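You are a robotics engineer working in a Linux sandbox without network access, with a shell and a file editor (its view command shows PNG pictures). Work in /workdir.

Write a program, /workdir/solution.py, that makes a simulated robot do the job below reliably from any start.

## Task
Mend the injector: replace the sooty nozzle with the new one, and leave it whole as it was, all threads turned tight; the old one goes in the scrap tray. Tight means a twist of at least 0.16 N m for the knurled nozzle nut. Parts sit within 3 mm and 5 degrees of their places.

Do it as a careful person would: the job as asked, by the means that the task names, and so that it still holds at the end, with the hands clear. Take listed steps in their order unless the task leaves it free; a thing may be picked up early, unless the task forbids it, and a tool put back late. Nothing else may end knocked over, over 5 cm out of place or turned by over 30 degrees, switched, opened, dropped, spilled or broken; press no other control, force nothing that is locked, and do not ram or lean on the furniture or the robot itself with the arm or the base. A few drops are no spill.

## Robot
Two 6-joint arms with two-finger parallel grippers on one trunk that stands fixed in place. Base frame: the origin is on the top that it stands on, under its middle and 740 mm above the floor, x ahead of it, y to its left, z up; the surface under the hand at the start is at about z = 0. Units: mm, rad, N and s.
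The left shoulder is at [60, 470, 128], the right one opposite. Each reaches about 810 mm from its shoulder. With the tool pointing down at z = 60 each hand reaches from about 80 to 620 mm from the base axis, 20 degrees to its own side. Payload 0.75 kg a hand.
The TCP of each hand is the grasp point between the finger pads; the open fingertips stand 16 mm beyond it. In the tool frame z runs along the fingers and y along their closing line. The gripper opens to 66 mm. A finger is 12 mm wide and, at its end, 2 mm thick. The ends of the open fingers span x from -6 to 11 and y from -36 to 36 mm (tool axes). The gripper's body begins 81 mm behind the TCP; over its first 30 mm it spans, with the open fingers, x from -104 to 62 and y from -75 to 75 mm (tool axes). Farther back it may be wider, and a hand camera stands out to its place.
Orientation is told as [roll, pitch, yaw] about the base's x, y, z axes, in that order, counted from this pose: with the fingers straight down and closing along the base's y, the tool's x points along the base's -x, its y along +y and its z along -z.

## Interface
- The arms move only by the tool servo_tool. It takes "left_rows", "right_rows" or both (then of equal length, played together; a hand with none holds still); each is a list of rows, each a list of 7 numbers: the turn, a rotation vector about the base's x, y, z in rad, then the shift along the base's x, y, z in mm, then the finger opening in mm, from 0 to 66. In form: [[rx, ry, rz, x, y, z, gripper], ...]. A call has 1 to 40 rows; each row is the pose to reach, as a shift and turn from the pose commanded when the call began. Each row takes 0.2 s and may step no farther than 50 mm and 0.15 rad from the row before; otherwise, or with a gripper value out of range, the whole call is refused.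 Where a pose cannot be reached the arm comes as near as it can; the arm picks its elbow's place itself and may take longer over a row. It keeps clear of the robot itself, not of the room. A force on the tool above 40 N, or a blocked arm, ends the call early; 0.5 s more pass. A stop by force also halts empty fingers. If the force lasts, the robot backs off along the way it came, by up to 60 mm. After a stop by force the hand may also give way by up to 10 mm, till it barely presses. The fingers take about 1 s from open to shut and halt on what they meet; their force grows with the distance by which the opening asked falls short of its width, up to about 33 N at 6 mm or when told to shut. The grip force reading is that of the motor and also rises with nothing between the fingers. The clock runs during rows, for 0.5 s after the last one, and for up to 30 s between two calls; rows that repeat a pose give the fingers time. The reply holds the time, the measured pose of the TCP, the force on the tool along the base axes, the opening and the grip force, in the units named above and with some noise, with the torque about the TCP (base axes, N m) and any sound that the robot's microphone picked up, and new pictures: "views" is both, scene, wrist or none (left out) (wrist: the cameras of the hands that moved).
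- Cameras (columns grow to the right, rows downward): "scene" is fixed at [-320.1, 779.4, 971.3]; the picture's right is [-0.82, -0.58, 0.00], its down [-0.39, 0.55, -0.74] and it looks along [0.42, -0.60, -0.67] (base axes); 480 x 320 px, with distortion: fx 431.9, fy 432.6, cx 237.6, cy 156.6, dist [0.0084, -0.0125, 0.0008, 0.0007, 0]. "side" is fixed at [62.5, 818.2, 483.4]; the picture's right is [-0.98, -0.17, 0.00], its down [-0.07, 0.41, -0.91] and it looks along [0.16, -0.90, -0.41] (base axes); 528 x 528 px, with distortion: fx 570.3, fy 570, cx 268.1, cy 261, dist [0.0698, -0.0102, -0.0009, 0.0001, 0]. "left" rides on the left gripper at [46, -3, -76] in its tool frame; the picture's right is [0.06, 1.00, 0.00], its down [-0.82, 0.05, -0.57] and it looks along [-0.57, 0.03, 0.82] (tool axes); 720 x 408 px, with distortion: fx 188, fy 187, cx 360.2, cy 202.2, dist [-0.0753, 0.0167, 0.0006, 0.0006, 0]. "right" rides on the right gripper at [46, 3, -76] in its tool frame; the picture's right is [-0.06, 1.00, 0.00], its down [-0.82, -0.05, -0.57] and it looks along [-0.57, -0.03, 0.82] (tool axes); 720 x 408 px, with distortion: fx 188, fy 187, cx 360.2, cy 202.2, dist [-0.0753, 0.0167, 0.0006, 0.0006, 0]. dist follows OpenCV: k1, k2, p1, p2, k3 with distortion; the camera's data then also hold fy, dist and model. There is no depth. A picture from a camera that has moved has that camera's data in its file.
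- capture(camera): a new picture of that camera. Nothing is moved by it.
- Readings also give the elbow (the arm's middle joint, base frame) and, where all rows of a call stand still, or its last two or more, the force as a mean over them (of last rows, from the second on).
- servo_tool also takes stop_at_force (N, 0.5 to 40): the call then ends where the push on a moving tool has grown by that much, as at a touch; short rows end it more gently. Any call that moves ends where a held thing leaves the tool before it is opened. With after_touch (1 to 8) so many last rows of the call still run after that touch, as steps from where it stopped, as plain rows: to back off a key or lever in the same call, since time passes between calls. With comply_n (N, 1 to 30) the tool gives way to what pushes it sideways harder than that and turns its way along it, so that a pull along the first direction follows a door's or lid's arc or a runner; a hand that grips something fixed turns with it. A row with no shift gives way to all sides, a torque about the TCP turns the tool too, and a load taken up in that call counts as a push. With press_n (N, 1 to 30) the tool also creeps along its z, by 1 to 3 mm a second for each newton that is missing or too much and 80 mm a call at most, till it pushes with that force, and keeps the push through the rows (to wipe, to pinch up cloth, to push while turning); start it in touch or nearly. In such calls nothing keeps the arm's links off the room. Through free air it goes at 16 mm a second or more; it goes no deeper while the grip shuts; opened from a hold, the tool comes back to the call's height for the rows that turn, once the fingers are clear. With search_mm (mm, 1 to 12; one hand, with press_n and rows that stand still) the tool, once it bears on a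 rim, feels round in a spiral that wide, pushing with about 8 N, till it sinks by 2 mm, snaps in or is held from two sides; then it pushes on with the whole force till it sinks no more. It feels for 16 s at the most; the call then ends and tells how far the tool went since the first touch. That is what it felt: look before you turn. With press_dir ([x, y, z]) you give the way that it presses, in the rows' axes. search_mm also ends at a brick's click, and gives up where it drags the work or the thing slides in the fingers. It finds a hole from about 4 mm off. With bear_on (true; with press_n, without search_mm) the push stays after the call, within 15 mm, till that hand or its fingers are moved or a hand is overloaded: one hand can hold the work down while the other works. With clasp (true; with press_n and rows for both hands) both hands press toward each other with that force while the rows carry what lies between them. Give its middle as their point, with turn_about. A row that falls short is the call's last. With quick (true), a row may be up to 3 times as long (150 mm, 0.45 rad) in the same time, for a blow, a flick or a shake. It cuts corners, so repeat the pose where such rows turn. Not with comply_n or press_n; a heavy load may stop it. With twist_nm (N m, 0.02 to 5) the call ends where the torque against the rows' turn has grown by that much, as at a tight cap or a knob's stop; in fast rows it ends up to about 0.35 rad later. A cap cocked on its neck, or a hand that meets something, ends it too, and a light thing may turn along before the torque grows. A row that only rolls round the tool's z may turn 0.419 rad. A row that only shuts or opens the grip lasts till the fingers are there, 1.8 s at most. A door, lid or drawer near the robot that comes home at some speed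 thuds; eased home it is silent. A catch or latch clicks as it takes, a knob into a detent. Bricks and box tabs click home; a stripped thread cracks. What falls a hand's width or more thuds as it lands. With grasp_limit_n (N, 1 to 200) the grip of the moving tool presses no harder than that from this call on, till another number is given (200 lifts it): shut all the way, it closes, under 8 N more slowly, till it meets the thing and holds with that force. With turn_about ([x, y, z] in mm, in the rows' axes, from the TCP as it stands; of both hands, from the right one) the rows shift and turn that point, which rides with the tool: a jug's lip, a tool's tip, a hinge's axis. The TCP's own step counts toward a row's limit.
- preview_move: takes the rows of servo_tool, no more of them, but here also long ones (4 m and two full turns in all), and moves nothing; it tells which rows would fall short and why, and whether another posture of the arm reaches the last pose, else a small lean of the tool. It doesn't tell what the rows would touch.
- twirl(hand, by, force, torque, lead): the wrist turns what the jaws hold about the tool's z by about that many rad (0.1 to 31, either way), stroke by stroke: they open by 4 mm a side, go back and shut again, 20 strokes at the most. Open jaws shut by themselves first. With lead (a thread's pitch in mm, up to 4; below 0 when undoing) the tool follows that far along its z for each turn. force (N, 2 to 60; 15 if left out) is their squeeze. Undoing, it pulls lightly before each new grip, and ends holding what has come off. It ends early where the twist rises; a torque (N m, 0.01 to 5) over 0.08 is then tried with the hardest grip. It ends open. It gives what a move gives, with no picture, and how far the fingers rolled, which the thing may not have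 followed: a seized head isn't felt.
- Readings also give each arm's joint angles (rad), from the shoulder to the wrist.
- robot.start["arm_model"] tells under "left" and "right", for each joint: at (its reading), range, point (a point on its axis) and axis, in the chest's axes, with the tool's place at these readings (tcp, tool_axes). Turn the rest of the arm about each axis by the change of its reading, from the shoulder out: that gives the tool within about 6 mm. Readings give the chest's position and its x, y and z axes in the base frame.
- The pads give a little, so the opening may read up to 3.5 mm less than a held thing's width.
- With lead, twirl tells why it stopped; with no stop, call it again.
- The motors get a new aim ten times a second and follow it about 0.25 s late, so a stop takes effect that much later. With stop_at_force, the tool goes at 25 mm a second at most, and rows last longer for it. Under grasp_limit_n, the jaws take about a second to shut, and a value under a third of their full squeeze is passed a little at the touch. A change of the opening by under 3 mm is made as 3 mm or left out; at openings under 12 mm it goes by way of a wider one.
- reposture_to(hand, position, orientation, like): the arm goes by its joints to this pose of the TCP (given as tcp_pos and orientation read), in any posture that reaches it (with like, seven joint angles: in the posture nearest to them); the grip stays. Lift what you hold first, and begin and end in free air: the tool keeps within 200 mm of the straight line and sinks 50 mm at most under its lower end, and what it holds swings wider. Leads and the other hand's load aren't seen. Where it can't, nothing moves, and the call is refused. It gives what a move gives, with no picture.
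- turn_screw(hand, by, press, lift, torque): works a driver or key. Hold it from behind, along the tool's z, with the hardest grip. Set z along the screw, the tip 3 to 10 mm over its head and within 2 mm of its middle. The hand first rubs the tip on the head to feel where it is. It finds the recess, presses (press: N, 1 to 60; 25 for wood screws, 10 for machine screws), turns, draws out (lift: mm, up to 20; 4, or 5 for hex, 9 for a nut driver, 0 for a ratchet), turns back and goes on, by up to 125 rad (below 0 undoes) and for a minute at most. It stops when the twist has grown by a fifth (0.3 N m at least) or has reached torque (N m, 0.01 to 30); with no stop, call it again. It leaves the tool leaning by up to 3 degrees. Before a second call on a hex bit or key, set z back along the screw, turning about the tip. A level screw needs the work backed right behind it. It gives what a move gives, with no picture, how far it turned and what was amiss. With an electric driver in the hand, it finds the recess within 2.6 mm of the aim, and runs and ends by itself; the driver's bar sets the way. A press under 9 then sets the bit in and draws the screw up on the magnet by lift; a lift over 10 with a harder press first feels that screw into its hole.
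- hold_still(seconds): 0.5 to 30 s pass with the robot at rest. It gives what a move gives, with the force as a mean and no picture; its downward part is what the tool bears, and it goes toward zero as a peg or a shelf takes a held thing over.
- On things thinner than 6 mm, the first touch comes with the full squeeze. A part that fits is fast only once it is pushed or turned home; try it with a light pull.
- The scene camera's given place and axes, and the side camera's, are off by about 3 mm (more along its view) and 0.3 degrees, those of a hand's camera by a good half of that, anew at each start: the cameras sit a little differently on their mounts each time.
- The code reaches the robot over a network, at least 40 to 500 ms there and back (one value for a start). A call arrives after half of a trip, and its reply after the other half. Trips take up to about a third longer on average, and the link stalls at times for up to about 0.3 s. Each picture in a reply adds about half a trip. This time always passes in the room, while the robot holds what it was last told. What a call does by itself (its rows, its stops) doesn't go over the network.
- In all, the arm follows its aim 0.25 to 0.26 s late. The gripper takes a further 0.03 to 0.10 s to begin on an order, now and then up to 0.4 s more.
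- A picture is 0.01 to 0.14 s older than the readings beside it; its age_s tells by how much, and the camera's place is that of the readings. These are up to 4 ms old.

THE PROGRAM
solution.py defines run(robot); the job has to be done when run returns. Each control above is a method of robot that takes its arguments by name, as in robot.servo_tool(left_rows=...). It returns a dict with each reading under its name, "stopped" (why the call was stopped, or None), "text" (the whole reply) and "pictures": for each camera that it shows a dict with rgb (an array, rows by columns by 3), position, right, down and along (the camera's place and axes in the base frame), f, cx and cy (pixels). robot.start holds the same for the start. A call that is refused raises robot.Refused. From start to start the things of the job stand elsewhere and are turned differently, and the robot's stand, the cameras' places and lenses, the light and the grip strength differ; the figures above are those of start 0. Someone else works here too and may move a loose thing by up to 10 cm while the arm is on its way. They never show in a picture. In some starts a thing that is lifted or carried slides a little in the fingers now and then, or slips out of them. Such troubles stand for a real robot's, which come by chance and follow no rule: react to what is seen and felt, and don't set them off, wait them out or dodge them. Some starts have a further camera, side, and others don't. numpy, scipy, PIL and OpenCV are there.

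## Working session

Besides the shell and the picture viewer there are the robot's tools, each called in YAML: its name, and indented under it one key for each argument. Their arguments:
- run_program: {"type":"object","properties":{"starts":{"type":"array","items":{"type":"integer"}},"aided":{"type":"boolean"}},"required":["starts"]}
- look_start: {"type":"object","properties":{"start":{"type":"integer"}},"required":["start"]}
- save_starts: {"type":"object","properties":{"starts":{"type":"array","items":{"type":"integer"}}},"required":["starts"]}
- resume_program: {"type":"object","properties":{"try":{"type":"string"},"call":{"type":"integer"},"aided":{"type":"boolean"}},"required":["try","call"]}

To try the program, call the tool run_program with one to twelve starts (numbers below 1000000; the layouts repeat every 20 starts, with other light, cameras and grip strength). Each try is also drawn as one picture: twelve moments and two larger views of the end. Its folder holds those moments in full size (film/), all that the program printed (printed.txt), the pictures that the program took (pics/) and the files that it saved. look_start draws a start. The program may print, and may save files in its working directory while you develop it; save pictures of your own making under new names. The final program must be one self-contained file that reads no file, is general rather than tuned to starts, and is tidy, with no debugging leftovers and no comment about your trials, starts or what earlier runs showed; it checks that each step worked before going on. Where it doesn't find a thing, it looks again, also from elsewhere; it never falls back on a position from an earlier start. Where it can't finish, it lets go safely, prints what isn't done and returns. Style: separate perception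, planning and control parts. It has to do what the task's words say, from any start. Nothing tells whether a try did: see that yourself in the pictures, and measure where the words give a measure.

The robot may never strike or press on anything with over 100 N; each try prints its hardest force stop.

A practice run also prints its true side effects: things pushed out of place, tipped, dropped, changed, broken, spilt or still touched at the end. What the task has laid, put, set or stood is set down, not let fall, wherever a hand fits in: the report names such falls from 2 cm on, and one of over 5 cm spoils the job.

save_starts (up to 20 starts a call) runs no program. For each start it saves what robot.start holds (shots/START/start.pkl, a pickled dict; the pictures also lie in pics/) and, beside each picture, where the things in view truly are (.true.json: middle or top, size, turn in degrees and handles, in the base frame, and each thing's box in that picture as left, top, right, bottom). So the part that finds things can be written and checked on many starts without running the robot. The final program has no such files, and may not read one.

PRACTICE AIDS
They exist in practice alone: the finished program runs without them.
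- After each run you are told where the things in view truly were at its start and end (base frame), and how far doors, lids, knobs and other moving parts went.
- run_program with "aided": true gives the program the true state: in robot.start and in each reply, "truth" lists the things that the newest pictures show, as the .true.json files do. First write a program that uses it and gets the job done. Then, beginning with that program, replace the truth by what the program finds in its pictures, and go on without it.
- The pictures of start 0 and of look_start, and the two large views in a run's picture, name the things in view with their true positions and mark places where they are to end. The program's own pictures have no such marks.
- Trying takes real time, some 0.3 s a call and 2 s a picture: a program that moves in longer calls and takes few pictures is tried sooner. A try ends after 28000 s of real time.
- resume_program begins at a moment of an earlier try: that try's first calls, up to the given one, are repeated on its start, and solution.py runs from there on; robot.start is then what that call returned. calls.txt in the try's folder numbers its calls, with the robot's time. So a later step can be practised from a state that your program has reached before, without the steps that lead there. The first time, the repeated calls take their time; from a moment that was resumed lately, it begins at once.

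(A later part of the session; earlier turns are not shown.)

```bash
cd /workdir; cat src/30_things.py src/40_survey.py
```

```text
# --------------------------------------------------------------------------
# Perception: models of the things
# --------------------------------------------------------------------------

VISE_SIZE = (83.0, 115.0)
PLATE_HEIGHT = 9.85
TRAY_SIZE = (130.0, 100.0)

# The vise's frame lies on the table under the injector, with x toward the fixed jaw.
VISE = Model(
    Box((-41.5, -57.5, 0), (41.5, 57.5, PLATE_HEIGHT), BLUE),
    Box((0.5, -29.7, 9.85), (24, 29.7, 41.6), weight=0),
    Box((-23.5, -29.7, 11.9), (1.2, 29.7, 41.6), DARK, 0.5),
    *(Lathe([(9.85, 6.27), (11.15, 6.27), (15.0, 5.0)], BRIGHT, spacing=3.5, centre=(x, y))
      for x in (-28.95, 28.95) for y in (-46, 46)),
    Box((10, -7, 48), (36, 7, 62), weight=0),
    Box((-29, -26, 24), (-21, -14, 36), weight=0),
    Box((-29, 14, 24), (-21, 26, 36), weight=0),
    Lathe([(41.6, 12.8), (68.6, 12.8), (70, 10.7)], DARK, 0.3),
    Lathe([(71, 10.2), (82, 10.2)], weight=0))
STACK = Model(
    Lathe([(73.5, 14.22), (107, 14.22), (119, 13), (121, 11)], ANY, 0.3),
    Lathe([(120.9, 10.44), (132.5, 10.44), (133, 9.94)], COPPER, 1.5),
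    Lathe([(133, 4.86), (142.6, 4.86), (147.6, 0.73)], DARK, 1.5, 1.5))
TRAY_FLOOR = 4.0
TRAY_HULL = Model(Box((-65, -50, 0), (65, 50, 25), RED, rounding=2.0))
TRAY = Model(Box((-65, -50, 0), (65, 50, TRAY_FLOOR - 1), weight=0),
             *(Box((x, -50, 0), (x + 5, 50, 25), weight=0) for x in (-65, 60)),
             *(Box((-65, y, 0), (65, y + 5, 25), weight=0) for y in (-50, 45)))
TRUNK_RADIUS, ARM_BASE_RADIUS = 50.0, 110.0
THREAD_PITCH, THREAD_TURNS = 1.5, 4
THREAD_LENGTH = THREAD_PITCH * THREAD_TURNS
NUT_HOME = 73.0  # the height of the tight nut's foot
PAD_Z = 10.0  # where along the tool's z the pads take hold


def is_wood(colours):
    red, green, blue = np.moveaxis(colours + 0.01, -1, 0)
    return (red > 1.3 * blue) & (red > 1.12 * green) & (red < 1.62 * green) & (red > 0.2) & (blue < 0.8)


def is_blue(colours):
    return colours[..., 2] > 1.15 * colours[..., 0] + 0.02


def is_copper(colours):
    red, green, blue = np.moveaxis(colours + 0.01, -1, 0)
    return (red > 1.55 * green) & (green > 1.1 * blue)


def is_red(colours):
    red, green, blue = np.moveaxis(colours + 0.01, -1, 0)
    return (red > 1.65 * green) & (blue > 0.8 * green) & (red > 0.15)


def is_dark(colours):
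    return colours.mean(-1) < 0.22


def is_light(colours):
    return colours.mean(-1) > 0.35


class Grip:
    """A way to hold a part: at this height along its axis, where it has this width, from this opening.

    That point lies at pad_x along the tool's x. The fingers close across the
    part, or from end to end if it lies too close to something for that.
    """

    def __init__(self, height, width, opening, pad_x, cost=0.0, endwise=False):
        self.height, self.width, self.opening, self.pad_x = height, width, opening, pad_x
        self.cost, self.endwise = cost, endwise

    def directions(self):
        """The directions that the part's axis can have in the tool frame, the most natural first."""
        if self.endwise:
            return np.array([[0, 1.0, 0], [0, -1.0, 0]])
        angles = np.radians(sorted(range(-180, 180, 10), key=abs))
        return -np.c_[np.sin(angles), 0 * angles, np.cos(angles)]

    def tool_pose(self, pose, axes):
        """The tool's pose, with these axes, that holds a part at this pose."""
        return Pose(axes, pose.apply(UP * self.height) - axes @ [self.pad_x, 0, PAD_Z])

    def squared(self, axis):
        """The direction in the tool frame into which shut fingers draw the part's axis."""
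        return unit(axis * ([0, 1, 0] if self.endwise else [1, 0, 1]))


class Part:
    """A round part of the injector. Its frame lies in the middle of its foot.

    Its foot is at the seat's height when it has been put on the injector. On
    its way there it is lined up at each of the stations; at the first it is
    clear of all below it. Ends are the tips at which it can stand and that
    make a difference.
    """

    def __init__(self, name, model, colour, size, seat, stations, grip, ends=(0,)):
        self.name, self.model, self.colour, self.ends = name, model, colour, ends
        self.radius, self.height = size
        self.seat, self.stations = seat, stations
        height, width, pad_x = grip
        self.grips = (Grip(height, width, width + 24, pad_x), Grip(height, width, width + 12, pad_x, 12),
                      Grip(self.height / 2, self.height, self.height + 12, 2.5, 24, endwise=True))
        self.headroom = self.height - height + 22  # how far open fingers must rise from it to be clear
        self.pose = None  # None while it is not known
        self.last_place = None

    def forget(self):
        self.pose, self.last_place = None, self.pose.p

    def middle(self, pose):
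        return pose.apply(UP * self.height / 2)

    def rims(self):
        """Points round both ends of the cylinder that encloses the part."""
        angles = midpoints(10) * 2 * np.pi
        rim = np.c_[np.cos(angles), np.sin(angles), 0 * angles] * self.radius
        return np.r_[rim, rim + UP * self.height]

    def resting(self, point, tip=0.0, heading=0.0):
        """The pose with its middle over a point of the floor that it touches, tipped toward the heading."""
        axes = turn(UP * heading) @ turn([0, tip, 0])
        rise = self.radius * np.sin(tip) + self.height / 2 * abs(np.cos(tip))
        return Pose(axes, point + UP * rise - axes[:, 2] * self.height / 2)

    def lying(self, point, count, slant=0.0):
        return [self.resting(point, np.pi / 2 - slant, heading) for heading in midpoints(count) * 2 * np.pi]

    def doubt(self, pose, shift, heading):
        """The covariance of a resting pose that is known to within this shift and heading."""
        propped = abs(np.sin(2 * angle_between(pose.axis, UP))) > 0.1
        tilt, rise = (0.12, 4.0) if propped else (0.006, 1.2)
        return spread([tilt, tilt, heading], [shift, shift, rise], pose.axis * self.height / 2)


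def make_parts():
    spacer = Model(Lathe([(0, 9.4), (9.8, 9.4)], ANY, 1.0, 2.0, creases=(0, 1)),
                   Lathe([(9.8, 2.3), (16.2, 2.3), (16.8, 1.5)], ANY, 0.5, 1.2, creases=(0,)))
    sooty = Model(Lathe([(0, 9.25), (21.6, 9.25), (21.61, 4.6), (48.8, 4.6), (53.5, 0.5)], DARK, 1.0, 1.5))
    shiny = Model(Lathe([(0, 9.4), (21.6, 9.4)], ANY, 0.4, 1.5),
                  Lathe([(21.61, 4.6), (49.7, 4.6), (53.7, 0.5)], ANY, 0.7, 1.5, creases=(1,)),
                  Ring(21.5, 9.2), Ring(12.5, 9.25, 0.6))
    nut = Model(Lathe([(-0.001, 11.0), (0, 13.5), (1.2, 14.4), (34, 14.4), (35, 13.5), (45.1, 13.5), (48, 11.44),
                       (48.001, 5.45)], ANY, 1.0, 2.0, creases=(0, 5, 6, 7)))
    sleeve = Model(Lathe([(0, 10.44), (11.5, 10.44), (12, 9.94), (12.001, 5.6)], ANY, 1.0, 1.5, creases=(2, 3)))
    return (Part("spacer", spacer, is_light, (9.5, 17), 84, (100, 93), (7, 19, 2.5)),
            Part("sooty nozzle", sooty, is_dark, (9.5, 54), 94, (126, 114, 105), (34, 9, 2.0)),
            Part("new nozzle", shiny, is_light, (9.5, 54), 94, (126, 114, 105), (34, 9, 2.0)),
            Part("nut", nut, is_light, (14.5, 48), NUT_HOME + THREAD_LENGTH, (157, 126, 108), (23, 29, 0.0),
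                 ends=(0, np.pi)),
            Part("sleeve", sleeve, is_copper, (10.5, 12), 121, (158, 150), (7.5, 21, 2.5)))


# A finger's contour in the tool frame, with y counted outward from its pad.
FINGER = np.array([(16.73, 23.91, -32.58), (7.82, 0.08, 16.75), (-2.36, -0.06, 16.12), (-26.06, 6.5, -48.04)])
FINGER_SHADOW = np.array([(18.5, 110, -36), (18.5, 20, -34), *FINGER[1:3], (-33, 4, -68), (-20, 110, -75)])


def at_opening(corners, gap, side):
    return (corners + [0, gap / 2, 0]) * [1, side, 1]


def fingers(gap):
    return Model(*(Wire(at_opening(FINGER, gap, side), [(1, 0, 0), (0, -side, 0), (0, -side, 0)], DARK)
                   for side in (-1, 1)))


def mask_fingers(view, tool, gap):
    """Mark the part of a hand camera's picture that the gripper fills."""
    height, width = view.free.shape
    for side in (-1, 1):
        corners = at_opening(FINGER_SHADOW, gap, side)
        border = np.concatenate([np.linspace(a, b, 12) for a, b in zip(corners[:4], corners[1:5])])
        pixels = view.project(tool.apply(border))
        edge = width * (side > 0)
        polygon = np.r_[pixels, [(pixels[-1, 0], height), (edge, height), (edge, pixels[0, 1])]]
        cv2.fillPoly(view.free, [polygon.round().astype(np.int32)], 0)
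    view.free[int(0.92 * height):] = 0
    view.free = cv2.erode(view.free, np.ones((5, 5), np.uint8))


# --------------------------------------------------------------------------
# Perception: finding things on the table
# --------------------------------------------------------------------------

CELL = 4.0
GRID = np.stack(np.meshgrid(np.arange(-120, 680, CELL), np.arange(-560, 560, CELL), indexing="ij"), -1)
SEARCH_CENTRE, SEARCH_SPAN = np.array([240.0, 0.0]), np.array([300.0, 420.0])


def cells(points):
    """The grid's row and column under each point."""
    index = np.round((np.asarray(points)[..., :2] - GRID[0, 0]) / CELL).astype(int)
    return tuple(np.moveaxis(np.clip(index, 0, np.array(GRID.shape[:2]) - 1), -1, 0))


def top_down(view, height):
    """The picture laid on the grid at this height, and the cells that it sees."""
    points = np.dstack([GRID, np.full(GRID.shape[:2], height)])
    seen = view.sees(points.reshape(-1, 3)).reshape(GRID.shape[:2])
    return sample(cv2.GaussianBlur(view.image, (0, 0), 0.8), view.project(points)), seen


def match_rectangle(inside, outside, size):
    """The best match of a rectangle with maps of what speaks for its inside and its surroundings.

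    Returns its pose and the score, which is 1 for a perfect match.
    """
    best_score, best_pose = -np.inf, None
    span = np.arange(-26, 27) * CELL
    offsets = np.stack([*np.meshgrid(span, span, indexing="ij"), np.zeros((len(span),) * 2)], -1)
    for yaw in np.arange(0, np.pi, np.pi / 36):
        beyond = (np.abs(offsets @ turn(UP * yaw))[..., :2] - np.array(size) / 2).max(-1)
        core = np.clip(0.5 - beyond / CELL, 0, 1)
        border = (beyond < 16) * (1 - core)
        scores = (cv2.filter2D(np.float32(inside), -1, core / core.sum(), borderType=cv2.BORDER_CONSTANT)
                  + cv2.filter2D(np.float32(outside), -1, border / border.sum(), borderType=cv2.BORDER_CONSTANT)) / 2
        cell = np.unravel_index(scores.argmax(), scores.shape)
        if scores[cell] > best_score:
            best_score, best_pose = scores[cell], Pose(turn(UP * yaw), (*GRID[cell], 0))
    return best_pose, best_score


def fit_vise(view, guess, doubt, tries):
    """The better fit of the vise with the injector, one way round or the other."""
    return max((search(view, VISE + STACK, guess.nudged(np.r_[UP * yaw, 0, 0, 0]), doubt, tries) for yaw in (0, np.pi)),
               key=lambda fit: fit.merit)


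def find_vise(view):
    """The fit of the vise to a blue plate with wood round it, or None."""
    colours, seen = top_down(view, 10)
    blue, wood = is_blue(colours) & seen, is_wood(colours) & seen
    guess, score = match_rectangle(2.0 * blue - wood, wood - 0.5 * (seen & ~wood), VISE_SIZE)
    if score < 0.4:
        return None
    fit = fit_vise(view, guess, spread([0.04, 0.04, 0.08], [6, 6, 5]), 2)
    return fit if fit.support > 0.35 and fit.count > 60 else None


def fit_tray(view, guess, shift):
    fit = search(view, TRAY_HULL, guess, spread([0.004, 0.004, 0.012 * shift], [shift, shift, 1.0]))
    return fit if fit.support > 0.45 and fit.count > 20 else None


def find_tray(view):
    """The fit of the tray to a red patch, or None."""
    colours, seen = top_down(view, 21)
    red = is_red(colours) & seen
    wood = is_wood(colours) & seen & ~red
    guess, score = match_rectangle(red - 0.7 * wood, 0.5 * wood - red, TRAY_SIZE)
    return fit_tray(view, guess, 8) if score > 0.3 else None


def chart_table(views):
    """The cells that show bare wood, and those that something large covers."""
    votes = np.zeros(GRID.shape[:2])
    for view in views:
        colours, seen = top_down(view, 0)
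        votes += seen * np.where(is_wood(colours), 1, -0.8)
    covered = cv2.morphologyEx(np.uint8(votes < 0), cv2.MORPH_OPEN, disc(12))
    covered = cv2.morphologyEx(cv2.dilate(covered, disc(20)) & (votes < 0), cv2.MORPH_CLOSE, disc(36)) > 0
    return (votes > 0) & ~covered, covered


def disc(radius):
    size = 2 * int(round(radius / CELL)) + 1
    return cv2.getStructuringElement(cv2.MORPH_ELLIPSE, (size, size))


def bare_pixels(view, covered):
    """The pixels in which nothing that is known stands before the table or the tray's floor."""
    height, width = view.free.shape
    pixels = np.stack(np.meshgrid(np.arange(1, width, 3), np.arange(1, height, 3)), -1)
    floor = view.on_level(pixels, TRAY_FLOOR)
    bare = view.sees(floor) & ~covered[cells(floor)] & (np.abs(floor[:, :2] - SEARCH_CENTRE) < SEARCH_SPAN).all(1)
    bare = cv2.resize(np.uint8(bare).reshape(pixels.shape[:2]), (width, height), interpolation=cv2.INTER_NEAREST)
    return cv2.erode(bare, np.ones((7, 7), np.uint8)) > 0


def find_spots(view, covered):
    """The middles of the small patches that stand out from the table, clearest first."""
    bare = bare_pixels(view, covered)
    if bare.sum() < 500:
        return []
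    smooth = np.sqrt(cv2.GaussianBlur(view.image, (0, 0), 0.8))
    share = cv2.GaussianBlur(np.float32(bare), (0, 0), 12)[..., None] + 1e-6
    filled = np.where(bare[..., None], smooth, cv2.GaussianBlur(smooth * bare[..., None], (0, 0), 12) / share)
    ground = cv2.medianBlur(np.uint8(np.clip(filled * 200, 0, 255)), 61).astype(np.float32) / 200
    tint = np.log((smooth + 0.05) / (ground + 0.05))
    relief = np.abs(cv2.Laplacian(cv2.GaussianBlur(smooth.mean(-1), (0, 0), 1.0), -1)) / (ground.mean(-1) + 0.05)
    strength = 2 * np.abs(tint[..., 2] - tint[..., 0]) + 0.3 * np.abs(tint.mean(-1)) + 4 * relief
    level = np.median(strength[bare])
    strength = cv2.GaussianBlur(strength * bare, (0, 0), 1.2)
    marked = cv2.morphologyEx(np.uint8(strength > 0.06 + 1.6 * level), cv2.MORPH_CLOSE, np.ones((5, 5), np.uint8))
    count, labels = cv2.connectedComponents(marked)
    spots = []
    for label in range(1, count):
        rows, columns = np.nonzero(labels == label)
        if len(rows) >= 20 and cv2.distanceTransform(np.uint8(labels == label), cv2.DIST_L2, 3).max() > 2:
            spots.append((float(strength[rows, columns].sum()), np.array([columns.mean(), rows.mean()])))
    return [middle for _, middle in sorted(spots, key=lambda spot: -spot[0])]


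def fit_resting(view, part, point, shift, tries, slants=(0,)):
    """The best fit of the part at about this point of the floor: standing, on its head, or lying at these slants."""
    guesses = [part.resting(point, tip) for tip in part.ends]
    guesses += [guess for slant in slants for guess in part.lying(point, 8, slant)]
    sight = point + UP * part.radius - view.pose.p
    fits = []
    for guess in guesses:
        guess = guess.shifted(sight * [1, 1, 0] * (part.middle(guess)[2] - point[2] - part.radius) / sight[2])
        lengthwise = np.r_[0, 0, 0, guess.axis * [1, 1, 0] * part.height / 5]
        doubt = part.doubt(guess, shift, 0.25) + np.outer(lengthwise, lengthwise)
        fits.append(search(view, part.model, guess, doubt, tries))
    return max(fits, key=lambda fit: fit.support * min(fit.count, 25))


def sight_part(views, part, covered, floor):
    """Fits of the part to the spots in the views, the most likely first and one for each place."""
    fits = []
    for view in views:
        for middle in find_spots(view, covered)[:5]:
            level = floor(view.on_level(middle, part.radius)[0])
            point = view.on_level(middle, level + part.radius)[0] - UP * part.radius
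            fits.append(fit_resting(view, part, point, 5, 1))
    fits = sorted((fit for fit in fits if fit.support > 0.3 and fit.count > 25), key=lambda fit: -fit.support)
    places = []
    for fit in fits:
        near = [place for place in places if np.linalg.norm(part.middle(place[0].pose) - part.middle(fit.pose)) < 25]
        near[0].append(fit) if near else places.append([fit])
    places.sort(key=lambda place: -sum(fit.support - 0.25 for fit in place))
    return [place[0] for place in places]


def settled(part, pose):
    """The pose with the part's axis exactly upright or level, if it is nearly so."""
    axis = unit(pose.axis * ([0, 0, 1] if abs(pose.axis[2]) > 0.7 else [1, 1, 0]))
    axis = axis if angle_between(axis, pose.axis) < 0.25 else pose.axis
    return Pose(turn_between(UP, axis), part.middle(pose) - axis * part.height / 2)


def confirm(view, part, pose, shift, least=0.4):
    """The pose in which a close view shows the part within about this shift of the given pose, or None."""
    fit = search(view, part.model, pose, part.doubt(pose, shift, 0.03 * shift))
    return settled(part, fit.pose) if fit.support > least else None


def looks_right(view, part, pose):
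    """Whether the part's colour shows at this pose, with mostly table, tray or vise round it."""
    hull = np.zeros_like(view.free)
    cv2.fillConvexPoly(hull, cv2.convexHull(view.project(pose.apply(part.rims())).round().astype(np.int32)), 1)
    near, far = (cv2.dilate(hull, np.ones((size, size), np.uint8)) for size in (5, 17))
    inside, around = (view.image[(mask & view.free) > 0] for mask in (hull, far - near))
    backdrop = is_wood(around) | is_red(around) | is_blue(around)
    return part.colour(inside).sum() > 0.2 * len(inside) and backdrop.sum() > 0.6 * len(around)


def identify(view, part, point, slants):
    """The pose in which a close view shows the part at about this point of the floor, or None."""
    pose = confirm(view, part, settled(part, fit_resting(view, part, point, 6, 2, slants).pose), 2, 0.43)
    return pose if pose is not None and looks_right(view, part, pose) else None


def fit_held(view, part, grip, gripped, tool):
    """The fit of a part that was gripped at this pose and may since have slid and tipped between the pads, or None."""
    closing, along = tool.R[:, 1], -tool.axis if grip.endwise else gripped.axis
    across, fits = np.cross(closing, along), []
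    for slide in np.arange(0, part.height - grip.height + 2, 6):
        tipping = np.r_[closing, np.cross(gripped.axis, closing) * (grip.height + slide)]
        modes = np.array([0.035 * tipping, np.r_[0, 0, 0, 3 * along], np.r_[0, 0, 0, (0.8 + abs(across[2])) * across]])
        fit = search(view, part.model, gripped.shifted(-slide * along), modes.T @ modes + spread(0.008, 0.3), 2)
        fits.append((fit.support - 0.004 * slide, fit))
    score, fit = max(fits, key=lambda option: option[0])
    return fit if score > 0.35 else None
```

```bash
cd /workdir; cat src/50_chain.py src/60_plan.py
```

```text
# --------------------------------------------------------------------------
# Planning: kinematics
# --------------------------------------------------------------------------

JOINTS = [0, 1, 3, 4, 5, 6]
REACH = 588.0  # of the wrist from the shoulder, short of a straight elbow


def tool_axes(yaw=0.0, lean=0.0):
    """The tool's axes with its fingers leant out toward the bearing that the yaw gives."""
    return turn(UP * yaw) @ turn([0, -lean, 0]) @ TOOL_DOWN


def yaw_of(pose):
    return float(np.arctan2(-pose.R[0, 1], pose.R[1, 1]))


class Chain:
    """The joints of one arm, from the robot's own description. Waist and roll count anticlockwise from above."""

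    def __init__(self, start, hand):
        model, chest = start["arm_model"][hand], np.array(start["chest position"], float)
        home, ranges, points, axes = (np.array(model[key], float)[JOINTS] for key in ("at", "range", "point", "axis"))
        self.signs = np.ones(6)
        self.signs[[0, 5]] = np.sign(axes[[0, 5], 2])
        self.home, self.ranges = home * self.signs, np.sort(ranges * self.signs[:, None])
        self.points, self.axes = points + chest, unit(axes) * self.signs[:, None]
        self.tool = Pose(Rotation.from_matrix(np.transpose(model["tool_axes"])).as_matrix(), model["tcp"] + chest)
        self.shoulder, self.wrist = self.points[1], self.tool.local(self.points[4])

    def bearing(self, point):
        return float(np.arctan2(point[1] - self.shoulder[1], point[0] - self.shoulder[0]))

    def posture(self, pose):
        """The joint angles with the elbow up that reach the pose with room to spare, or None."""
        wrist = pose.apply(self.wrist)
        if not 170 < np.linalg.norm(wrist - self.shoulder) < REACH:
            return None
        waist = self.bearing(wrist)
        angles = self.solve(pose, np.array([waist, 0.3, 1.2, 0, 1.6, wrap(yaw_of(pose) - waist)]))
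        if angles is None or abs(angles[3]) > 1.5 or angles[4] < 0.25:
            return None
        angles[5] = wrap(angles[5])
        return angles if np.abs(angles - np.clip(angles, *(self.ranges + [0.08, -0.08]).T)).max() == 0 else None

    def place(self, angles):
        """The tool's pose at these joint angles, and its motion for each joint's turn."""
        turns = Rotation.from_rotvec(self.axes * (angles - self.home)[:, None]).as_matrix()
        link, axes, points = Pose(), [], []
        for R, axis, point in zip(turns, self.axes, self.points):
            axes.append(link.R @ axis)
            points.append(link.apply(point))
            link = link @ Pose(R, point - R @ point)
        tool = link @ self.tool
        return tool, np.r_[np.transpose(axes), np.cross(axes, tool.p - np.array(points)).T]

    def solve(self, pose, angles):
        """The joint angles near the given ones that reach the pose, or None."""
        for _ in range(40):
            tool, jacobian = self.place(angles)
            miss = tool.motion_to(pose)
            if np.abs(miss * LEVER).max() < 0.005:
                return angles
            step = np.linalg.lstsq(jacobian * LEVER[:, None], miss * LEVER, rcond=1e-4)[0]
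            angles = angles + step * min(1, 0.3 / np.abs(step).max())
        return None


# --------------------------------------------------------------------------
# Planning: room, stances and routes
# --------------------------------------------------------------------------

MARGINS = (0, 8, 16, 28)
COLLIDING = 90  # the crowding of points that break all margins
CRAMPED = 500  # the cost of a grip at which the fingertips may touch something else
SPINS = np.radians(np.arange(-180, 180, 10))
MOST_SKEW = np.radians(25)  # of the closing line from level
MOST_LEAN = np.radians(52)
MOST_LEAN_AT_INJECTOR = np.radians(32)

Plan = namedtuple("Plan", "cost arm grip axes goal")


def lattice(*ranges):
    return np.stack(np.meshgrid(*(np.linspace(*r) for r in ranges)), -1).reshape(-1, 3)


@lru_cache
def tip_points(gap):
    """Points on the ends of the fingers, in the tool frame."""
    finger = np.r_[lattice((-3, 8, 2), (0, 3, 2), (16, 16, 1)), lattice((-11, 13, 3), (0, 12, 2), (0, -8, 2))]
    return np.r_[at_opening(finger, gap, -1), at_opening(finger, gap, 1)]


@lru_cache
def body_points(gap):
    """Points round the rest of the gripper, in the tool frame."""
    finger = np.r_[lattice((-22, 18, 4), (0, 25, 3), (-20, -32, 2)), lattice((-33, 32, 6), (0, 42, 4), (-45, -45, 1))]
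    rail = lattice((-36, 36, 6), (-85, 85, 13), (-76, -100, 2))
    hand_camera = lattice((36, 62, 3), (-20, 20, 4), (-64, -90, 2))
    top_camera = lattice((-112, -48, 6), (-28, 28, 5), (-84, -150, 3))
    wrist = lattice((-50, 50, 3), (-50, 50, 3), (-130, -240, 4))
    return np.r_[at_opening(finger, gap, -1), at_opening(finger, gap, 1), rail, hand_camera, top_camera, wrist]


class Bench:
    """What is known of the things on the table."""

    def __init__(self, shoulders):
        self.parts = self.spacer, self.sooty, self.new, self.nut, self.sleeve = make_parts()
        self.stands = Model(Lathe([(0, TRUNK_RADIUS), (600, TRUNK_RADIUS)], weight=0),
                            *(Lathe([(0, ARM_BASE_RADIUS), (z, ARM_BASE_RADIUS)], weight=0, centre=(x, y))
                              for x, y, z in shoulders))
        self.vise = self.tray = None
        self.whole = False  # whether the injector is still as it was found
        self.bare = self.covered = np.zeros(GRID.shape[:2], bool)

    def assume_whole(self):
        self.whole = True
        for part in (self.spacer, self.sooty, self.sleeve):
            part.pose = self.seat(part)
        self.nut.pose = self.vise.shifted(UP * NUT_HOME)

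    def seat(self, part):
        return self.vise.shifted(UP * part.seat)

    def over_injector(self, point):
        return point[2] > 60 and np.linalg.norm((point - self.vise.p)[:2]) < 10

    def on_injector(self, pose):
        return pose is not None and self.over_injector(pose.p)

    def in_tray(self, point):
        return self.tray is not None and (np.abs(self.tray.local(point)[:2]) < np.array(TRAY_SIZE) / 2 - 4).all()

    def stack(self):
        """The parts on the injector, the lowest first."""
        return [part for part in self.parts if self.on_injector(part.pose)]

    def floor(self, point):
        """The height of what a thing rests on at this point."""
        if (np.abs(self.vise.local(point)[:2]) < np.array(VISE_SIZE) / 2).all():
            return PLATE_HEIGHT
        return TRAY_FLOOR if self.in_tray(point) else 0.0

    def slants(self, point):
        """The slants at which a part may lie at this point: level, or also propped up by the tray or the vise."""
        props = ((self.tray, TRAY_SIZE), (self.vise, VISE_SIZE))
        near = any((np.abs(pose.local(point)[:2]) < np.array(size) / 2 + 15).all() for pose, size in props)
        return (0, 0.5, -0.5) if near else (0,)

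    def clearing(self, part, pose):
        """How far the hand must rise from its grip on the part to be clear, with the part or without it."""
        return max(part.headroom, part.stations[0] - pose.p[2] if self.on_injector(pose) else 36)

    def blockers(self, but=None):
        """The models of the known things with their poses, without the given model."""
        things = [(self.stands, Pose()), (VISE, self.vise), (TRAY, self.tray)]
        things += [(part.model, part.pose) for part in self.parts]
        return [(model, pose) for model, pose in things if pose is not None and model is not but]

    def room(self, but=None, injector=True):
        """The free room over the table, without this part and, if asked, without the injector."""
        # What covers the table and is not known is taken to rise steeply, as a leaning card does.
        depth = cv2.distanceTransform(np.uint8(self.covered), cv2.DIST_L2, 3) * CELL
        heights = np.where(self.covered, np.minimum(3 * depth, 270), -100).astype(np.float32)
        floor = np.dstack([GRID, np.zeros(GRID.shape[:2])])

        def stand(inside, height):
            heights[inside] = np.maximum(heights[inside], height)

        def round_about(point, radius):
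            return np.linalg.norm(GRID - point[:2], axis=-1) < radius + CELL / 2

        for shape in self.stands.shapes:
            height, radius = shape.profile[-1]
            stand(round_about(shape.centre, radius), height)
        if self.tray is not None:
            beyond = (np.abs(self.tray.local(floor)[..., :2]) - np.array(TRAY_SIZE) / 2).max(-1)
            stand(np.abs(beyond + 3) < 6, 25)
        if self.vise is not None:
            local = np.abs(self.vise.local(floor)[..., :2])
            stand((local < [43, 59]).all(-1), 15)
            stand((local < [31, 31]).all(-1), 42)
            stand((local < [38, 9]).all(-1), 62)
            if injector:
                stand(round_about(self.vise.p, 13), 84)
        for part in self.parts:
            if part.pose is not None and part is not but and (injector or not self.on_injector(part.pose)):
                top = part.pose.apply(part.rims())[:, 2].max()
                for height in (0, part.height / 2, part.height):
                    stand(round_about(part.pose.apply(UP * height), part.radius), top)
        return Room(heights)


class Room:
    """A map of heights, grown by each of the margins."""

    def __init__(self, heights):
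        self.layers = np.dstack([cv2.dilate(heights, disc(margin)) + 0.6 * margin for margin in MARGINS]).clip(-2)

    def crowding(self, points):
        """Nothing where a set of points keeps the widest margin, and more for each margin that it breaks."""
        shares = np.mean(points[..., 2:] < self.layers[cells(points)], axis=-2)
        return (shares > 0) @ np.array([60, 25, 8, 2]) + 60 * shares.sum(-1)


def stances(pose, direction):
    """The tool's axes, all round the axis of a part at this pose, that hold that axis in this direction."""
    first = turn_between(direction, pose.axis)
    fingers, down = (np.cross(pose.axis, way) for way in (first[:, 2], -UP))
    lowest = np.arctan2(np.cross(fingers, down) @ pose.axis, fingers @ down)
    return turn(np.outer(lowest + SPINS, pose.axis)) @ first


class Site:
    """A pose at which a part is to be gripped or let go, with the room round it."""

    def __init__(self, bench, part, pose):
        self.part, self.pose, self.rise = part, pose, UP * bench.clearing(part, pose)
        self.room = bench.room(but=part, injector=not bench.on_injector(pose))
        self.most_lean = MOST_LEAN_AT_INJECTOR if bench.on_injector(pose) else MOST_LEAN

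    def stance(self, chain, grip, direction, limit=np.inf, leeway=0.0):
        """The cost and the tool's axes of the best stance for this grip from which the hand can also rise."""
        axes = stances(self.pose, direction)
        lean, askew = np.arccos(np.clip(-axes[:, 2, 2], -1, 1)), np.arcsin(np.abs(axes[:, 2, 1]).clip(0, 1))
        roll = wrap(np.arctan2(-axes[:, 0, 1], axes[:, 1, 1]) - chain.bearing(self.pose.p))
        costs = 20 * lean + 30 * lean ** 2 + 80 * askew + 1.5 * np.abs(roll)
        fit = (lean < self.most_lean + leeway) & (askew < MOST_SKEW) & (costs < limit)
        tools = [grip.tool_pose(self.pose, R) for R in axes[fit]]
        if tools:
            body, tips = (self.room.crowding(np.array([tool.apply(points(grip.opening)) for tool in tools]))
                          for points in (body_points, tip_points))
            costs = np.where(body < COLLIDING, costs[fit] + body + 0.5 * tips + CRAMPED * (tips > COLLIDING), np.inf)
            for i in np.argsort(costs)[:np.sum(costs < limit)]:
                if all(chain.posture(pose) is not None for pose in (tools[i], tools[i].shifted(self.rise))):
                    return costs[i], tools[i].R
        return np.inf, None


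def plan_carry(arms, start, end):
    """The best way to carry a part between two sites, with the first arm preferred, or None."""
    best = Plan(np.inf, None, None, None, end.pose)
    for (rank, arm), grip in itertools.product(enumerate(arms), start.part.grips):
        for direction in grip.directions():
            cost = 12 * rank + grip.cost
            first, axes = start.stance(arm.chain, grip, direction, best.cost - cost)
            if axes is not None:
                cost += first + end.stance(arm.chain, grip, direction, best.cost - cost - first)[0]
                best = Plan(cost, arm, grip, axes, end.pose) if cost < best.cost else best
    return best if best.arm else None


def cheapest(plans):
    return min(filter(None, plans), key=lambda plan: plan.cost, default=None)


def rest_sites(bench, part):
    """Bare places round the vise where the part can stand, the nearest and roomiest first."""
    taken = ~bench.bare | (bench.room(but=part).layers[..., 0] > 0)
    space = cv2.distanceTransform(np.uint8(~taken), cv2.DIST_L2, 5) * CELL
    options = []
    for radius in (105, 125, 150, 180, 220):
        for angle in np.arange(0, 2 * np.pi, np.pi / 12):
            point = bench.vise.p + radius * np.array([np.cos(angle), np.sin(angle), 0])
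            if space[cells(point)] > 36 and not bench.in_tray(point):
                options.append((0.15 * radius + 0.3 * max(0, 70 - space[cells(point)]) - 0.02 * point[0], point))
    chosen = []
    for _, point in sorted(options, key=lambda option: option[0]):
        if all(np.linalg.norm(point - other) > 45 for other in chosen):
            chosen.append(point)
            yield Site(bench, part, part.resting(point))


def plan_aside(arm, bench, part):
    """The carry that stands the part on the table, or None."""
    start = Site(bench, part, part.pose)
    plans = filter(None, (plan_carry([arm], start, rest) for rest in rest_sites(bench, part)))
    return cheapest(plan._replace(cost=plan.cost + 2 * rank) for rank, plan in enumerate(itertools.islice(plans, 4)))


def first_carries(arms, bench, part, goals):
    """Groups of carries that lead toward one of the goals, the more direct ones first.

    They end on the table where the part must change hands, be stood up, or first be laid so that it can be stood up.
    """
    start, ends = Site(bench, part, part.pose), [Site(bench, part, goal) for goal in goals]
    yield [plan_carry(arms, start, end) for end in ends]
    rests = (rest for rest in rest_sites(bench, part) if plan_carry(arms, rest, ends[0]))
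    rests = list(itertools.islice(rests, 6))
    yield [plan_carry(arms, start, rest) for rest in rests]
    for rest in rests:
        sites = [Site(bench, part, pose) for pose in part.lying(rest.pose.p, 12)]
        pairs = [(plan_carry(arms, start, site), plan_carry(arms, site, rest)) for site in sites]
        yield [first._replace(cost=first.cost + second.cost) for first, second in pairs if first and second]


def plan_step(arms, bench, part, goals):
    """The most direct carry toward one of the goals that is not cramped, or else the least cramped one, or None."""
    best = None
    for plans in first_carries(arms, bench, part, goals):
        best = cheapest([best, *plans])
        if best and best.cost < CRAMPED:
            break
    return best


def plan_hover(arms, bench, part, pose):
    """An arm and a pose of its tool from which it has a close view of a part at this pose, or None."""
    site = Site(bench, part, pose.shifted(UP * bench.clearing(part, pose)))
    site.rise = 0
    plan = plan_carry(arms, site, site)
    return plan and (plan.arm, plan.grip.tool_pose(site.pose, plan.axes))


def highest_over(chain, pose, height):
    """The joint angles for the pose raised to this height, or as near to it as the arm reaches."""
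    for z in [*np.arange(height, pose.p[2], -8), pose.p[2]]:
        angles = chain.posture(Pose(pose.R, [*pose.p[:2], z]))
        if angles is not None:
            return angles
    return None


def plan_route(chain, angles, goal, points, room):
    """The lowest way up, over and down from these joint angles to the goal that has room for the points.

    Returns the poses between which the joints move evenly, or None.
    """
    start, best_cost, best = chain.place(angles)[0], np.inf, None
    for height in np.arange(max(min(start.p[2], goal.p[2]), 76), 340, 12):
        first, last = (highest_over(chain, pose, height) for pose in (start, goal))
        if last is None or 0.12 * height > best_cost:
            break
        way = [chain.place(between)[0] for between in np.linspace(angles if first is None else first, last, 30)]
        cost = room.crowding(np.concatenate([pose.apply(points) for pose in way])) + 0.12 * height
        if cost < best_cost:
            best_cost, best = cost, (way[0], way[-1])
    return best


def plan_view(chain, point, lean):
    """A pose for looking down on the point from high up, drawn toward the shoulder as far as the reach demands."""
    axes = tool_axes(0, lean)
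    for share in np.arange(0, 1, 0.02):
        x, y = point[:2] + share * (chain.shoulder[:2] - point[:2])
        pose = Pose(axes, [np.clip(x - 10, 165, 270), y, 405] - axes @ chain.wrist)
        if chain.posture(pose) is not None:
            return pose
    return None
```

```bash
cd /workdir; cat src/70_arm.py
```

```text
# --------------------------------------------------------------------------
# Control: one arm
# --------------------------------------------------------------------------

ROW_TIME = 0.2
MOST_ROWS = 40
OPEN = 66.0


class Trouble(Exception):
    """A step that cannot be done."""


class Mishap(Trouble):
    """A step that has failed this time."""


class Play:
    """How far each joint's command must lead it before it moves, learnt as it moves.

    Its state is each joint's sag, half of its play from friction, and the error
    in the commanded pose as it is kept here (a turn in the tool's axes, a shift).
    """

    def __init__(self):
        half = np.array([2.5, 17, 6, 4, 3.5, 3]) * 1e-3
        self.state = np.r_[np.array([0, -8, -6, 0, -4, 0]) * 1e-3, half]
        self.covariance = np.diag(np.r_[np.full(6, 0.008), 0.2 * half, np.full(3, 0.003), np.full(3, 2.0)] ** 2)

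    def lead(self, ways):
        return self.state[:6] + ways * self.state[6:]

    def least_lead(self):
        return np.clip(0, self.lead(-1), self.lead(1))

    def blur(self, travel):
        self.covariance += np.diag(np.r_[np.full(6, 0.0005 + 0.01 * travel), np.full(6, 0.0002), np.zeros(6)] ** 2)

    def lose_aim(self, scale=1.0):
        self.covariance[12:], self.covariance[:, 12:] = 0, 0
        self.covariance[12:, 12:] = spread(0.012 * scale, 4 * scale)

    def learn(self, ways, leads, noise, aim, jacobian, free):
        """Take in the leads that were found after a move, and return the corrected aim.

        Leads far beyond what friction explains tell of a touch or, in free air, of a wrong aim.
        """
        in_base = np.eye(6)
        in_base[:3, :3] = aim.R
        effect = np.c_[np.eye(6), np.diag(ways), -np.linalg.pinv(jacobian, 1e-5) @ in_base]
        surprise = leads - self.lead(ways)
        odd = surprise ** 2 > 25 * (np.diag(effect @ self.covariance @ effect.T) + noise ** 2)
        if not free:
            noise = np.where(odd, np.abs(surprise), noise)
        elif odd.any():
            self.lose_aim(max(1, np.abs(surprise).max() / 0.012))
        shared = self.covariance @ effect.T
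        gain = shared @ np.linalg.inv(effect @ shared + np.diag(noise ** 2))
        step = gain @ surprise
        self.covariance = symmetric(self.covariance - gain @ shared.T)
        self.state = np.clip(self.state + step[:12], np.repeat([-0.05, 0.001], 6), np.repeat([0.05, 0.04], 6))
        return aim.nudged(in_base @ step[12:])


class Truing:
    """Where the tool truly is for given joint readings, learnt from pictures of the vise.

    Its state is an offset for each joint, a shift of the base, and a small
    local rest that fades as the hand moves away.
    """

    LOCAL = np.r_[np.ones(3) * 0.005, np.ones(3) * 0.7]

    def __init__(self, chain):
        self.chain = chain
        self.state = np.zeros(14)
        self.covariance = np.diag(np.r_[np.ones(6) * 0.03, 7, 7, self.LOCAL] ** 2)

    def _rest(self):
        return self.state[8:] + np.r_[0, 0, 0, self.state[6:8], 0]

    def pose(self, angles):
        return self.chain.place(angles + self.state[:6])[0].nudged(self._rest())

    def angles(self, pose, near):
        angles = self.chain.solve(pose.nudged(-self._rest()), near + self.state[:6])
        return None if angles is None else angles - self.state[:6]

    def fade(self, distance):
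        keep = np.r_[np.ones(8), np.full(6, np.exp(-(distance + 2) / 150))]
        self.state *= keep
        self.covariance *= np.outer(keep, keep)
        self.covariance += np.diag(np.r_[np.zeros(8), self.LOCAL ** 2] * (1 - keep ** 2))

    def _effect(self, angles, point):
        """How a fixed thing at this point seems to move for each part of the state."""
        tool, jacobian = self.chain.place(angles + self.state[:6])
        carry = np.eye(6)
        carry[3:, :3] = -skew(point - tool.p)
        return -carry @ np.c_[jacobian, np.eye(6)[:, 3:5], np.eye(6)]

    def doubt(self, angles, point):
        """The covariance of where a fixed thing at this point seems to be."""
        effect = self._effect(angles, point)
        return effect @ self.covariance @ effect.T

    def level(self, angles, seen):
        """The pose on the table that explains best why a thing that stands there seems to be at this pose."""
        flat, free = stood(seen), spread([0, 0, 1], [300, 300, 0])
        return flat.nudged(free @ np.linalg.solve(free + self.doubt(angles, seen.p), flat.motion_to(seen)))

    def learn(self, angles, known, fit, doubt):
        """Take in the fit of a thing whose pose is known, made with this doubt."""
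        gain = self.covariance @ self._effect(angles, known.p).T @ np.linalg.inv(doubt)
        self.state += gain @ known.motion_to(fit.pose)
        self.covariance = symmetric(self.covariance - gain @ (doubt - fit.covariance) @ gain.T)


class Arm:
    """One arm with its gripper and camera. Poses are true ones, not the motors' readings."""

    def __init__(self, robot, hand):
        self.robot, self.hand = robot, hand
        self.chain = Chain(robot.start, hand)
        self.truing, self.play = Truing(self.chain), Play()
        self.reading, self.opening, self.trued = None, OPEN, False
        self.load = self.grip = None
        self.hold = self.first_hold = None  # the load's pose in the tool frame, now and when it was gripped
        self._take(robot.start)
        self.lose_aim()
        self.mount = self.reading.inverse() @ View.given_pose(robot.start["pictures"][hand])
        self.mount_doubt = spread(0.004, 2.5)
        self.true_mount(self.view_of(robot.start["pictures"][hand]))

    def _take(self, reply):
        self.reply = reply
        reading = Pose(Rotation.from_euler("xyz", reply[self.hand + "_orientation"]).as_matrix() @ TOOL_DOWN,
                       reply[self.hand + "_tcp_pos"])
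        if self.reading is not None:
            self.truing.fade(np.linalg.norm(self.reading.motion_to(reading) * LEVER))
        coarse = np.array(reply[self.hand + "_joint angles"], float)[JOINTS] * self.chain.signs
        fine = self.chain.solve(reading, coarse)
        self.reading, self.angles = reading, coarse if fine is None else fine
        self.gap = reply[self.hand + "_finger_gap"]
        return reply

    @property
    def pose(self):
        return self.truing.pose(self.angles)

    @property
    def load_pose(self):
        return self.pose @ self.hold

    def placing(self, goal, axes):
        """The tool's pose, with about these axes, that brings its load to the goal."""
        axes = turn_between(axes @ self.hold.axis, goal.axis) @ axes
        return Pose(axes, goal.p - axes @ self.hold.p)

    def _leads(self):
        aimed = self.chain.solve(self.aim, self.angles)
        return self.play.lead(np.zeros(6)) if aimed is None else aimed - self.angles

    def _send(self, aims, **options):
        for first in range(0, len(aims), MOST_ROWS):
            batch = aims[first:first + MOST_ROWS]
            rows = [[*map(float, self.aim.motion_to(aim)), float(self.opening)] for aim in batch]
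            reply = self._take(self.robot.servo_tool(**{self.hand + "_rows": rows}, **options))
            self.aim = batch[-1]
            if reply["stopped"]:
                self.lose_aim()
                break
        if self.load is not None and self.gap < self.grip.width - 5:
            part, self.load.pose, self.load = self.load, self.load_pose, None
            part.forget()
            raise Mishap(f"the {part.name} is not in the fingers")
        return reply

    def lose_aim(self):
        """A call that is stopped leaves the measured pose as the commanded one."""
        self.aim = self.chain.place(self.angles + self.play.least_lead())[0]
        self.play.lose_aim()

    def _learn(self, ways, noise, travel, free=False):
        self.play.blur(travel)
        self.aim = self.play.learn(ways, self._leads(), noise, self.aim, self.chain.place(self.angles)[1], free)

    def _drive(self, path, learn=True, free=False):
        """Run through these joint angles, one a row, taking up the play of each joint that turns round."""
        start = angles = self.angles
        leads, ways, aims = self._leads(), np.zeros(6), []
        for k, goal in enumerate(path):
            ahead = path[min(k + 2, len(path) - 1)] - angles
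            moving = np.abs(ahead) > 0.0007
            ways = np.where(moving, np.sign(ahead), ways)
            leads = np.where(moving, self.play.lead(ways), leads)
            if k == 0 and len(path) > 1:
                aims.append(self.chain.place(angles + leads)[0])
            angles = np.where(moving, goal, angles)
            aims.append(self.chain.place(angles + leads)[0])
        reply = self._send(split_rows(self.aim, aims) + aims[-1:])
        if reply["stopped"]:
            raise Mishap(f"the {self.hand} hand met something")
        if learn:
            self._learn(ways, np.where(ways, 0.0025, 1), np.abs(self.angles - start)[:5].max(), free)

    def _angles_for(self, pose, near):
        angles = self.truing.angles(pose, near)
        if angles is None:
            raise Mishap(f"the {self.hand} hand cannot reach {np.round(pose.p)}")
        return angles

    def move(self, target, speed=100.0):
        """Go straight to the pose."""
        start = self.pose
        motion = start.motion_to(target)
        path = [self.angles]
        for share in easing(motion, speed):
            path.append(self._angles_for(start.nudged(share * motion), path[-1]))
        self._drive(path[1:])

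    def swing(self, target, speed):
        """Go to the pose through free air, with all joints moving evenly."""
        posture = self.chain.posture(target)
        goal = self._angles_for(target, self.angles if posture is None else posture)
        motion = self.pose.motion_to(target)
        motion[:3] = UP * np.abs(goal - self.angles).max()
        self._drive([self.angles + share * (goal - self.angles) for share in easing(motion, speed)], free=True)
        if np.linalg.norm(self.pose.p - target.p) > 30:
            raise Mishap(f"the {self.hand} hand fell short of {np.round(target.p)}")

    def travel(self, target, room, opening=None):
        """Go to the pose over whatever stands in the way; empty fingers take the opening once they are up."""
        load = []
        if self.load is not None:
            load, opening = [self.hold.apply(self.load.rims()) + UP * sag for sag in (0, 10)], None
        gap = round(max(self.gap, opening or 0))
        points = np.concatenate([tip_points(gap), body_points(gap), *load])
        route = plan_route(self.chain, self.chain.solve(self.pose, self.angles), target, points, room)
        if route is None:
            raise Mishap(f"the {self.hand} hand has no way to {np.round(target.p)}")
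        if route[0].p[2] > self.pose.p[2] + 3:
            self.move(route[0])
        self.opening = opening or self.opening
        self.swing(route[1], 110 if load else 160)
        if route[1].p[2] > target.p[2] + 1:
            self.move(target)

    def _miss(self, target, point):
        """How far a point that rides with the tool is from its place at the target, with the joints' effect on it."""
        pose, jacobian = self.pose, self.chain.place(self.angles + self.truing.state[:6])[1]
        jacobian[3:] -= skew(pose.R @ point) @ jacobian[:3]
        return np.r_[pose.motion_to(target)[:3], target.apply(point) - pose.apply(point)], jacobian

    def _correct(self, miss, jacobian, weights, learn=True):
        """One small step against the miss. What is too fine for the large joints is left to the wrist."""
        miss, jacobian = miss * weights, jacobian * weights[:, None]
        step = np.linalg.lstsq(jacobian, miss, rcond=None)[0]
        used = np.abs(step) > [0.0012, 0.004, 0.004, 0.004, 0, 0.01]
        step[:] = 0
        step[used] = np.linalg.lstsq(jacobian[:, used], miss, rcond=None)[0]
        self._drive([self.angles + step], learn)

    def settle(self, target, point=(0, 0, PAD_Z), tolerance=0.7, height_weight=0.35):
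        """Correct the pose till the point is within the tolerance of its place."""
        weights = np.array([40, 40, 10, 1, 1, height_weight])
        for _ in range(10):
            miss, jacobian = self._miss(target, point)
            if np.linalg.norm(miss * weights) < tolerance:
                break
            self._correct(miss, jacobian, weights)

    def slide(self, target, point, step, slack=0.0):
        """Go up or down to the pose in steps that keep the point in line. Returns how far short it has ended.

        It gives way to what stops the hand, and does so sooner within the slack of the end.
        """
        weights, stalls = np.array([60, 60, 10, 1, 1, 1]), 0
        way = np.sign(self._miss(target, point)[0][5])
        for _ in range(60):
            miss, jacobian = self._miss(target, point)
            left = way * miss[5]
            if left < 1:
                break
            miss[5] = way * (min(step, left + 1) if stalls == 0 else 3 + 2.5 * (stalls - 1))
            self._correct(miss, jacobian, weights, learn=False)
            stalls = stalls + 1 if left - way * self._miss(target, point)[0][5] < 0.6 else 0
            if stalls == (2 if left < slack else 4):
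                break
        return way * self._miss(target, point)[0][5]

    def roll(self, angle, rise=0.0, rate=0.4, learn=False, **options):
        """Turn the wrist by the angle with the other joints at ease. False if the call was stopped."""
        raised = self._angles_for(self.pose.shifted(UP * rise), self.angles)
        start = self.angles + self.play.lead(np.zeros(6))
        change = raised - self.angles + np.eye(6)[5] * angle
        count = int(abs(angle) / rate) + 1
        aims = [self.chain.place(start + change * k / count)[0] for k in range(count + 1)]
        reply = self._send(split_rows(self.aim, aims[:1]) + aims[1:] + aims[-1:], **options)
        if learn and not reply["stopped"]:
            self._learn(np.eye(6)[5] * np.sign(angle), self.play.state[6:], 0)
        return not reply["stopped"]

    def wring(self, angle):
        """Command the wrist further round by the angle. Returns the torque on the tool, anticlockwise from above."""
        reply = self._send([self.aim.nudged(np.r_[-self.aim.axis * angle, 0, 0, 0])])
        return float(-self.reading.axis @ reply[self.hand + "_torque"])

    def mean_twist(self):
        return float(np.mean([self.wring(0) for _ in range(3)]))

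    def set_opening(self, opening):
        self.opening = min(opening, OPEN)
        self._send([self.aim] * 2)

    def grasp(self, part, grip):
        """Shut the fingers on the part, which they draw to their middle."""
        hold = self.pose.inverse() @ part.pose
        axes = turn_between(hold.axis, grip.squared(hold.axis)) @ hold.R
        gripped = hold.apply(UP * grip.height) * [1, 0, 1]
        self.hold = self.first_hold = Pose(axes, gripped - axes[:, 2] * grip.height)
        self.load, self.grip = part, grip
        self.set_opening(0)
        if self.gap > grip.width + 4:
            self.let_go(grip.opening)
            raise Mishap(f"the fingers do not close on the {part.name}")

    def let_go(self, opening):
        self.roll(0)
        self.load = None
        self.set_opening(opening)

    def look(self):
        return self.view_of(self.robot.capture(camera=self.hand)["pictures"][self.hand])

    def view_of(self, picture):
        view = View(picture, self.pose @ self.mount)
        mask_fingers(view, self.pose, self.gap)
        return view

    def true_mount(self, view):
        """Learn how the camera sits on the hand from where the empty fingers show."""
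        own = copy.copy(view)
        own.pose, own.free, own.blockers = self.mount, np.ones_like(view.free), []
        fit = search(own, fingers(self.gap), Pose(), self.mount_doubt, 2)
        if fit.support > 0.5:
            self.mount = fit.pose.inverse() @ self.mount
            self.mount_doubt = fit.covariance + spread(0.0002, 0.03)
            view.pose = self.pose @ self.mount

    def true_on(self, view, model, known):
        """Learn where the hand truly is from a thing of known pose, and move the view there."""
        doubt = self.truing.doubt(self.angles, known.p)
        fit = search(view, model, known, doubt)
        if fit.support < 0.5 or fit.count < 40:
            return False
        self.truing.learn(self.angles, known, fit, doubt)
        view.pose = self.pose @ self.mount
        return True

    def true_hold(self, view):
        """Learn how the load lies in the fingers."""
        fit = fit_held(view, self.load, self.grip, self.pose @ self.first_hold, self.pose)
        if fit is not None:
            self.hold = self.pose.inverse() @ fit.pose
        self.load.pose = self.load_pose


def easing(motion, speed):
    """The shares of a motion, one a row, that ease in and out at this speed."""
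    length = max(np.linalg.norm(motion[3:]), 250 * np.linalg.norm(motion[:3]))
    count = int(1.25 * length / (speed * ROW_TIME)) + 1
    steps = np.arange(1, count + 1) / count
    return steps - np.sin(2 * np.pi * steps) / (8 * np.pi)


def split_rows(start, aims):
    """The aims with others put between them where a step would be too long for a row."""
    rows = []
    for aim in aims:
        motion = start.motion_to(aim)
        count = int(max(np.linalg.norm(motion[:3]) / 0.145, np.linalg.norm(motion[3:]) / 48)) + 1
        rows += [start.nudged(motion * k / count) for k in range(1, count + 1)]
        start = aim
    return rows
```

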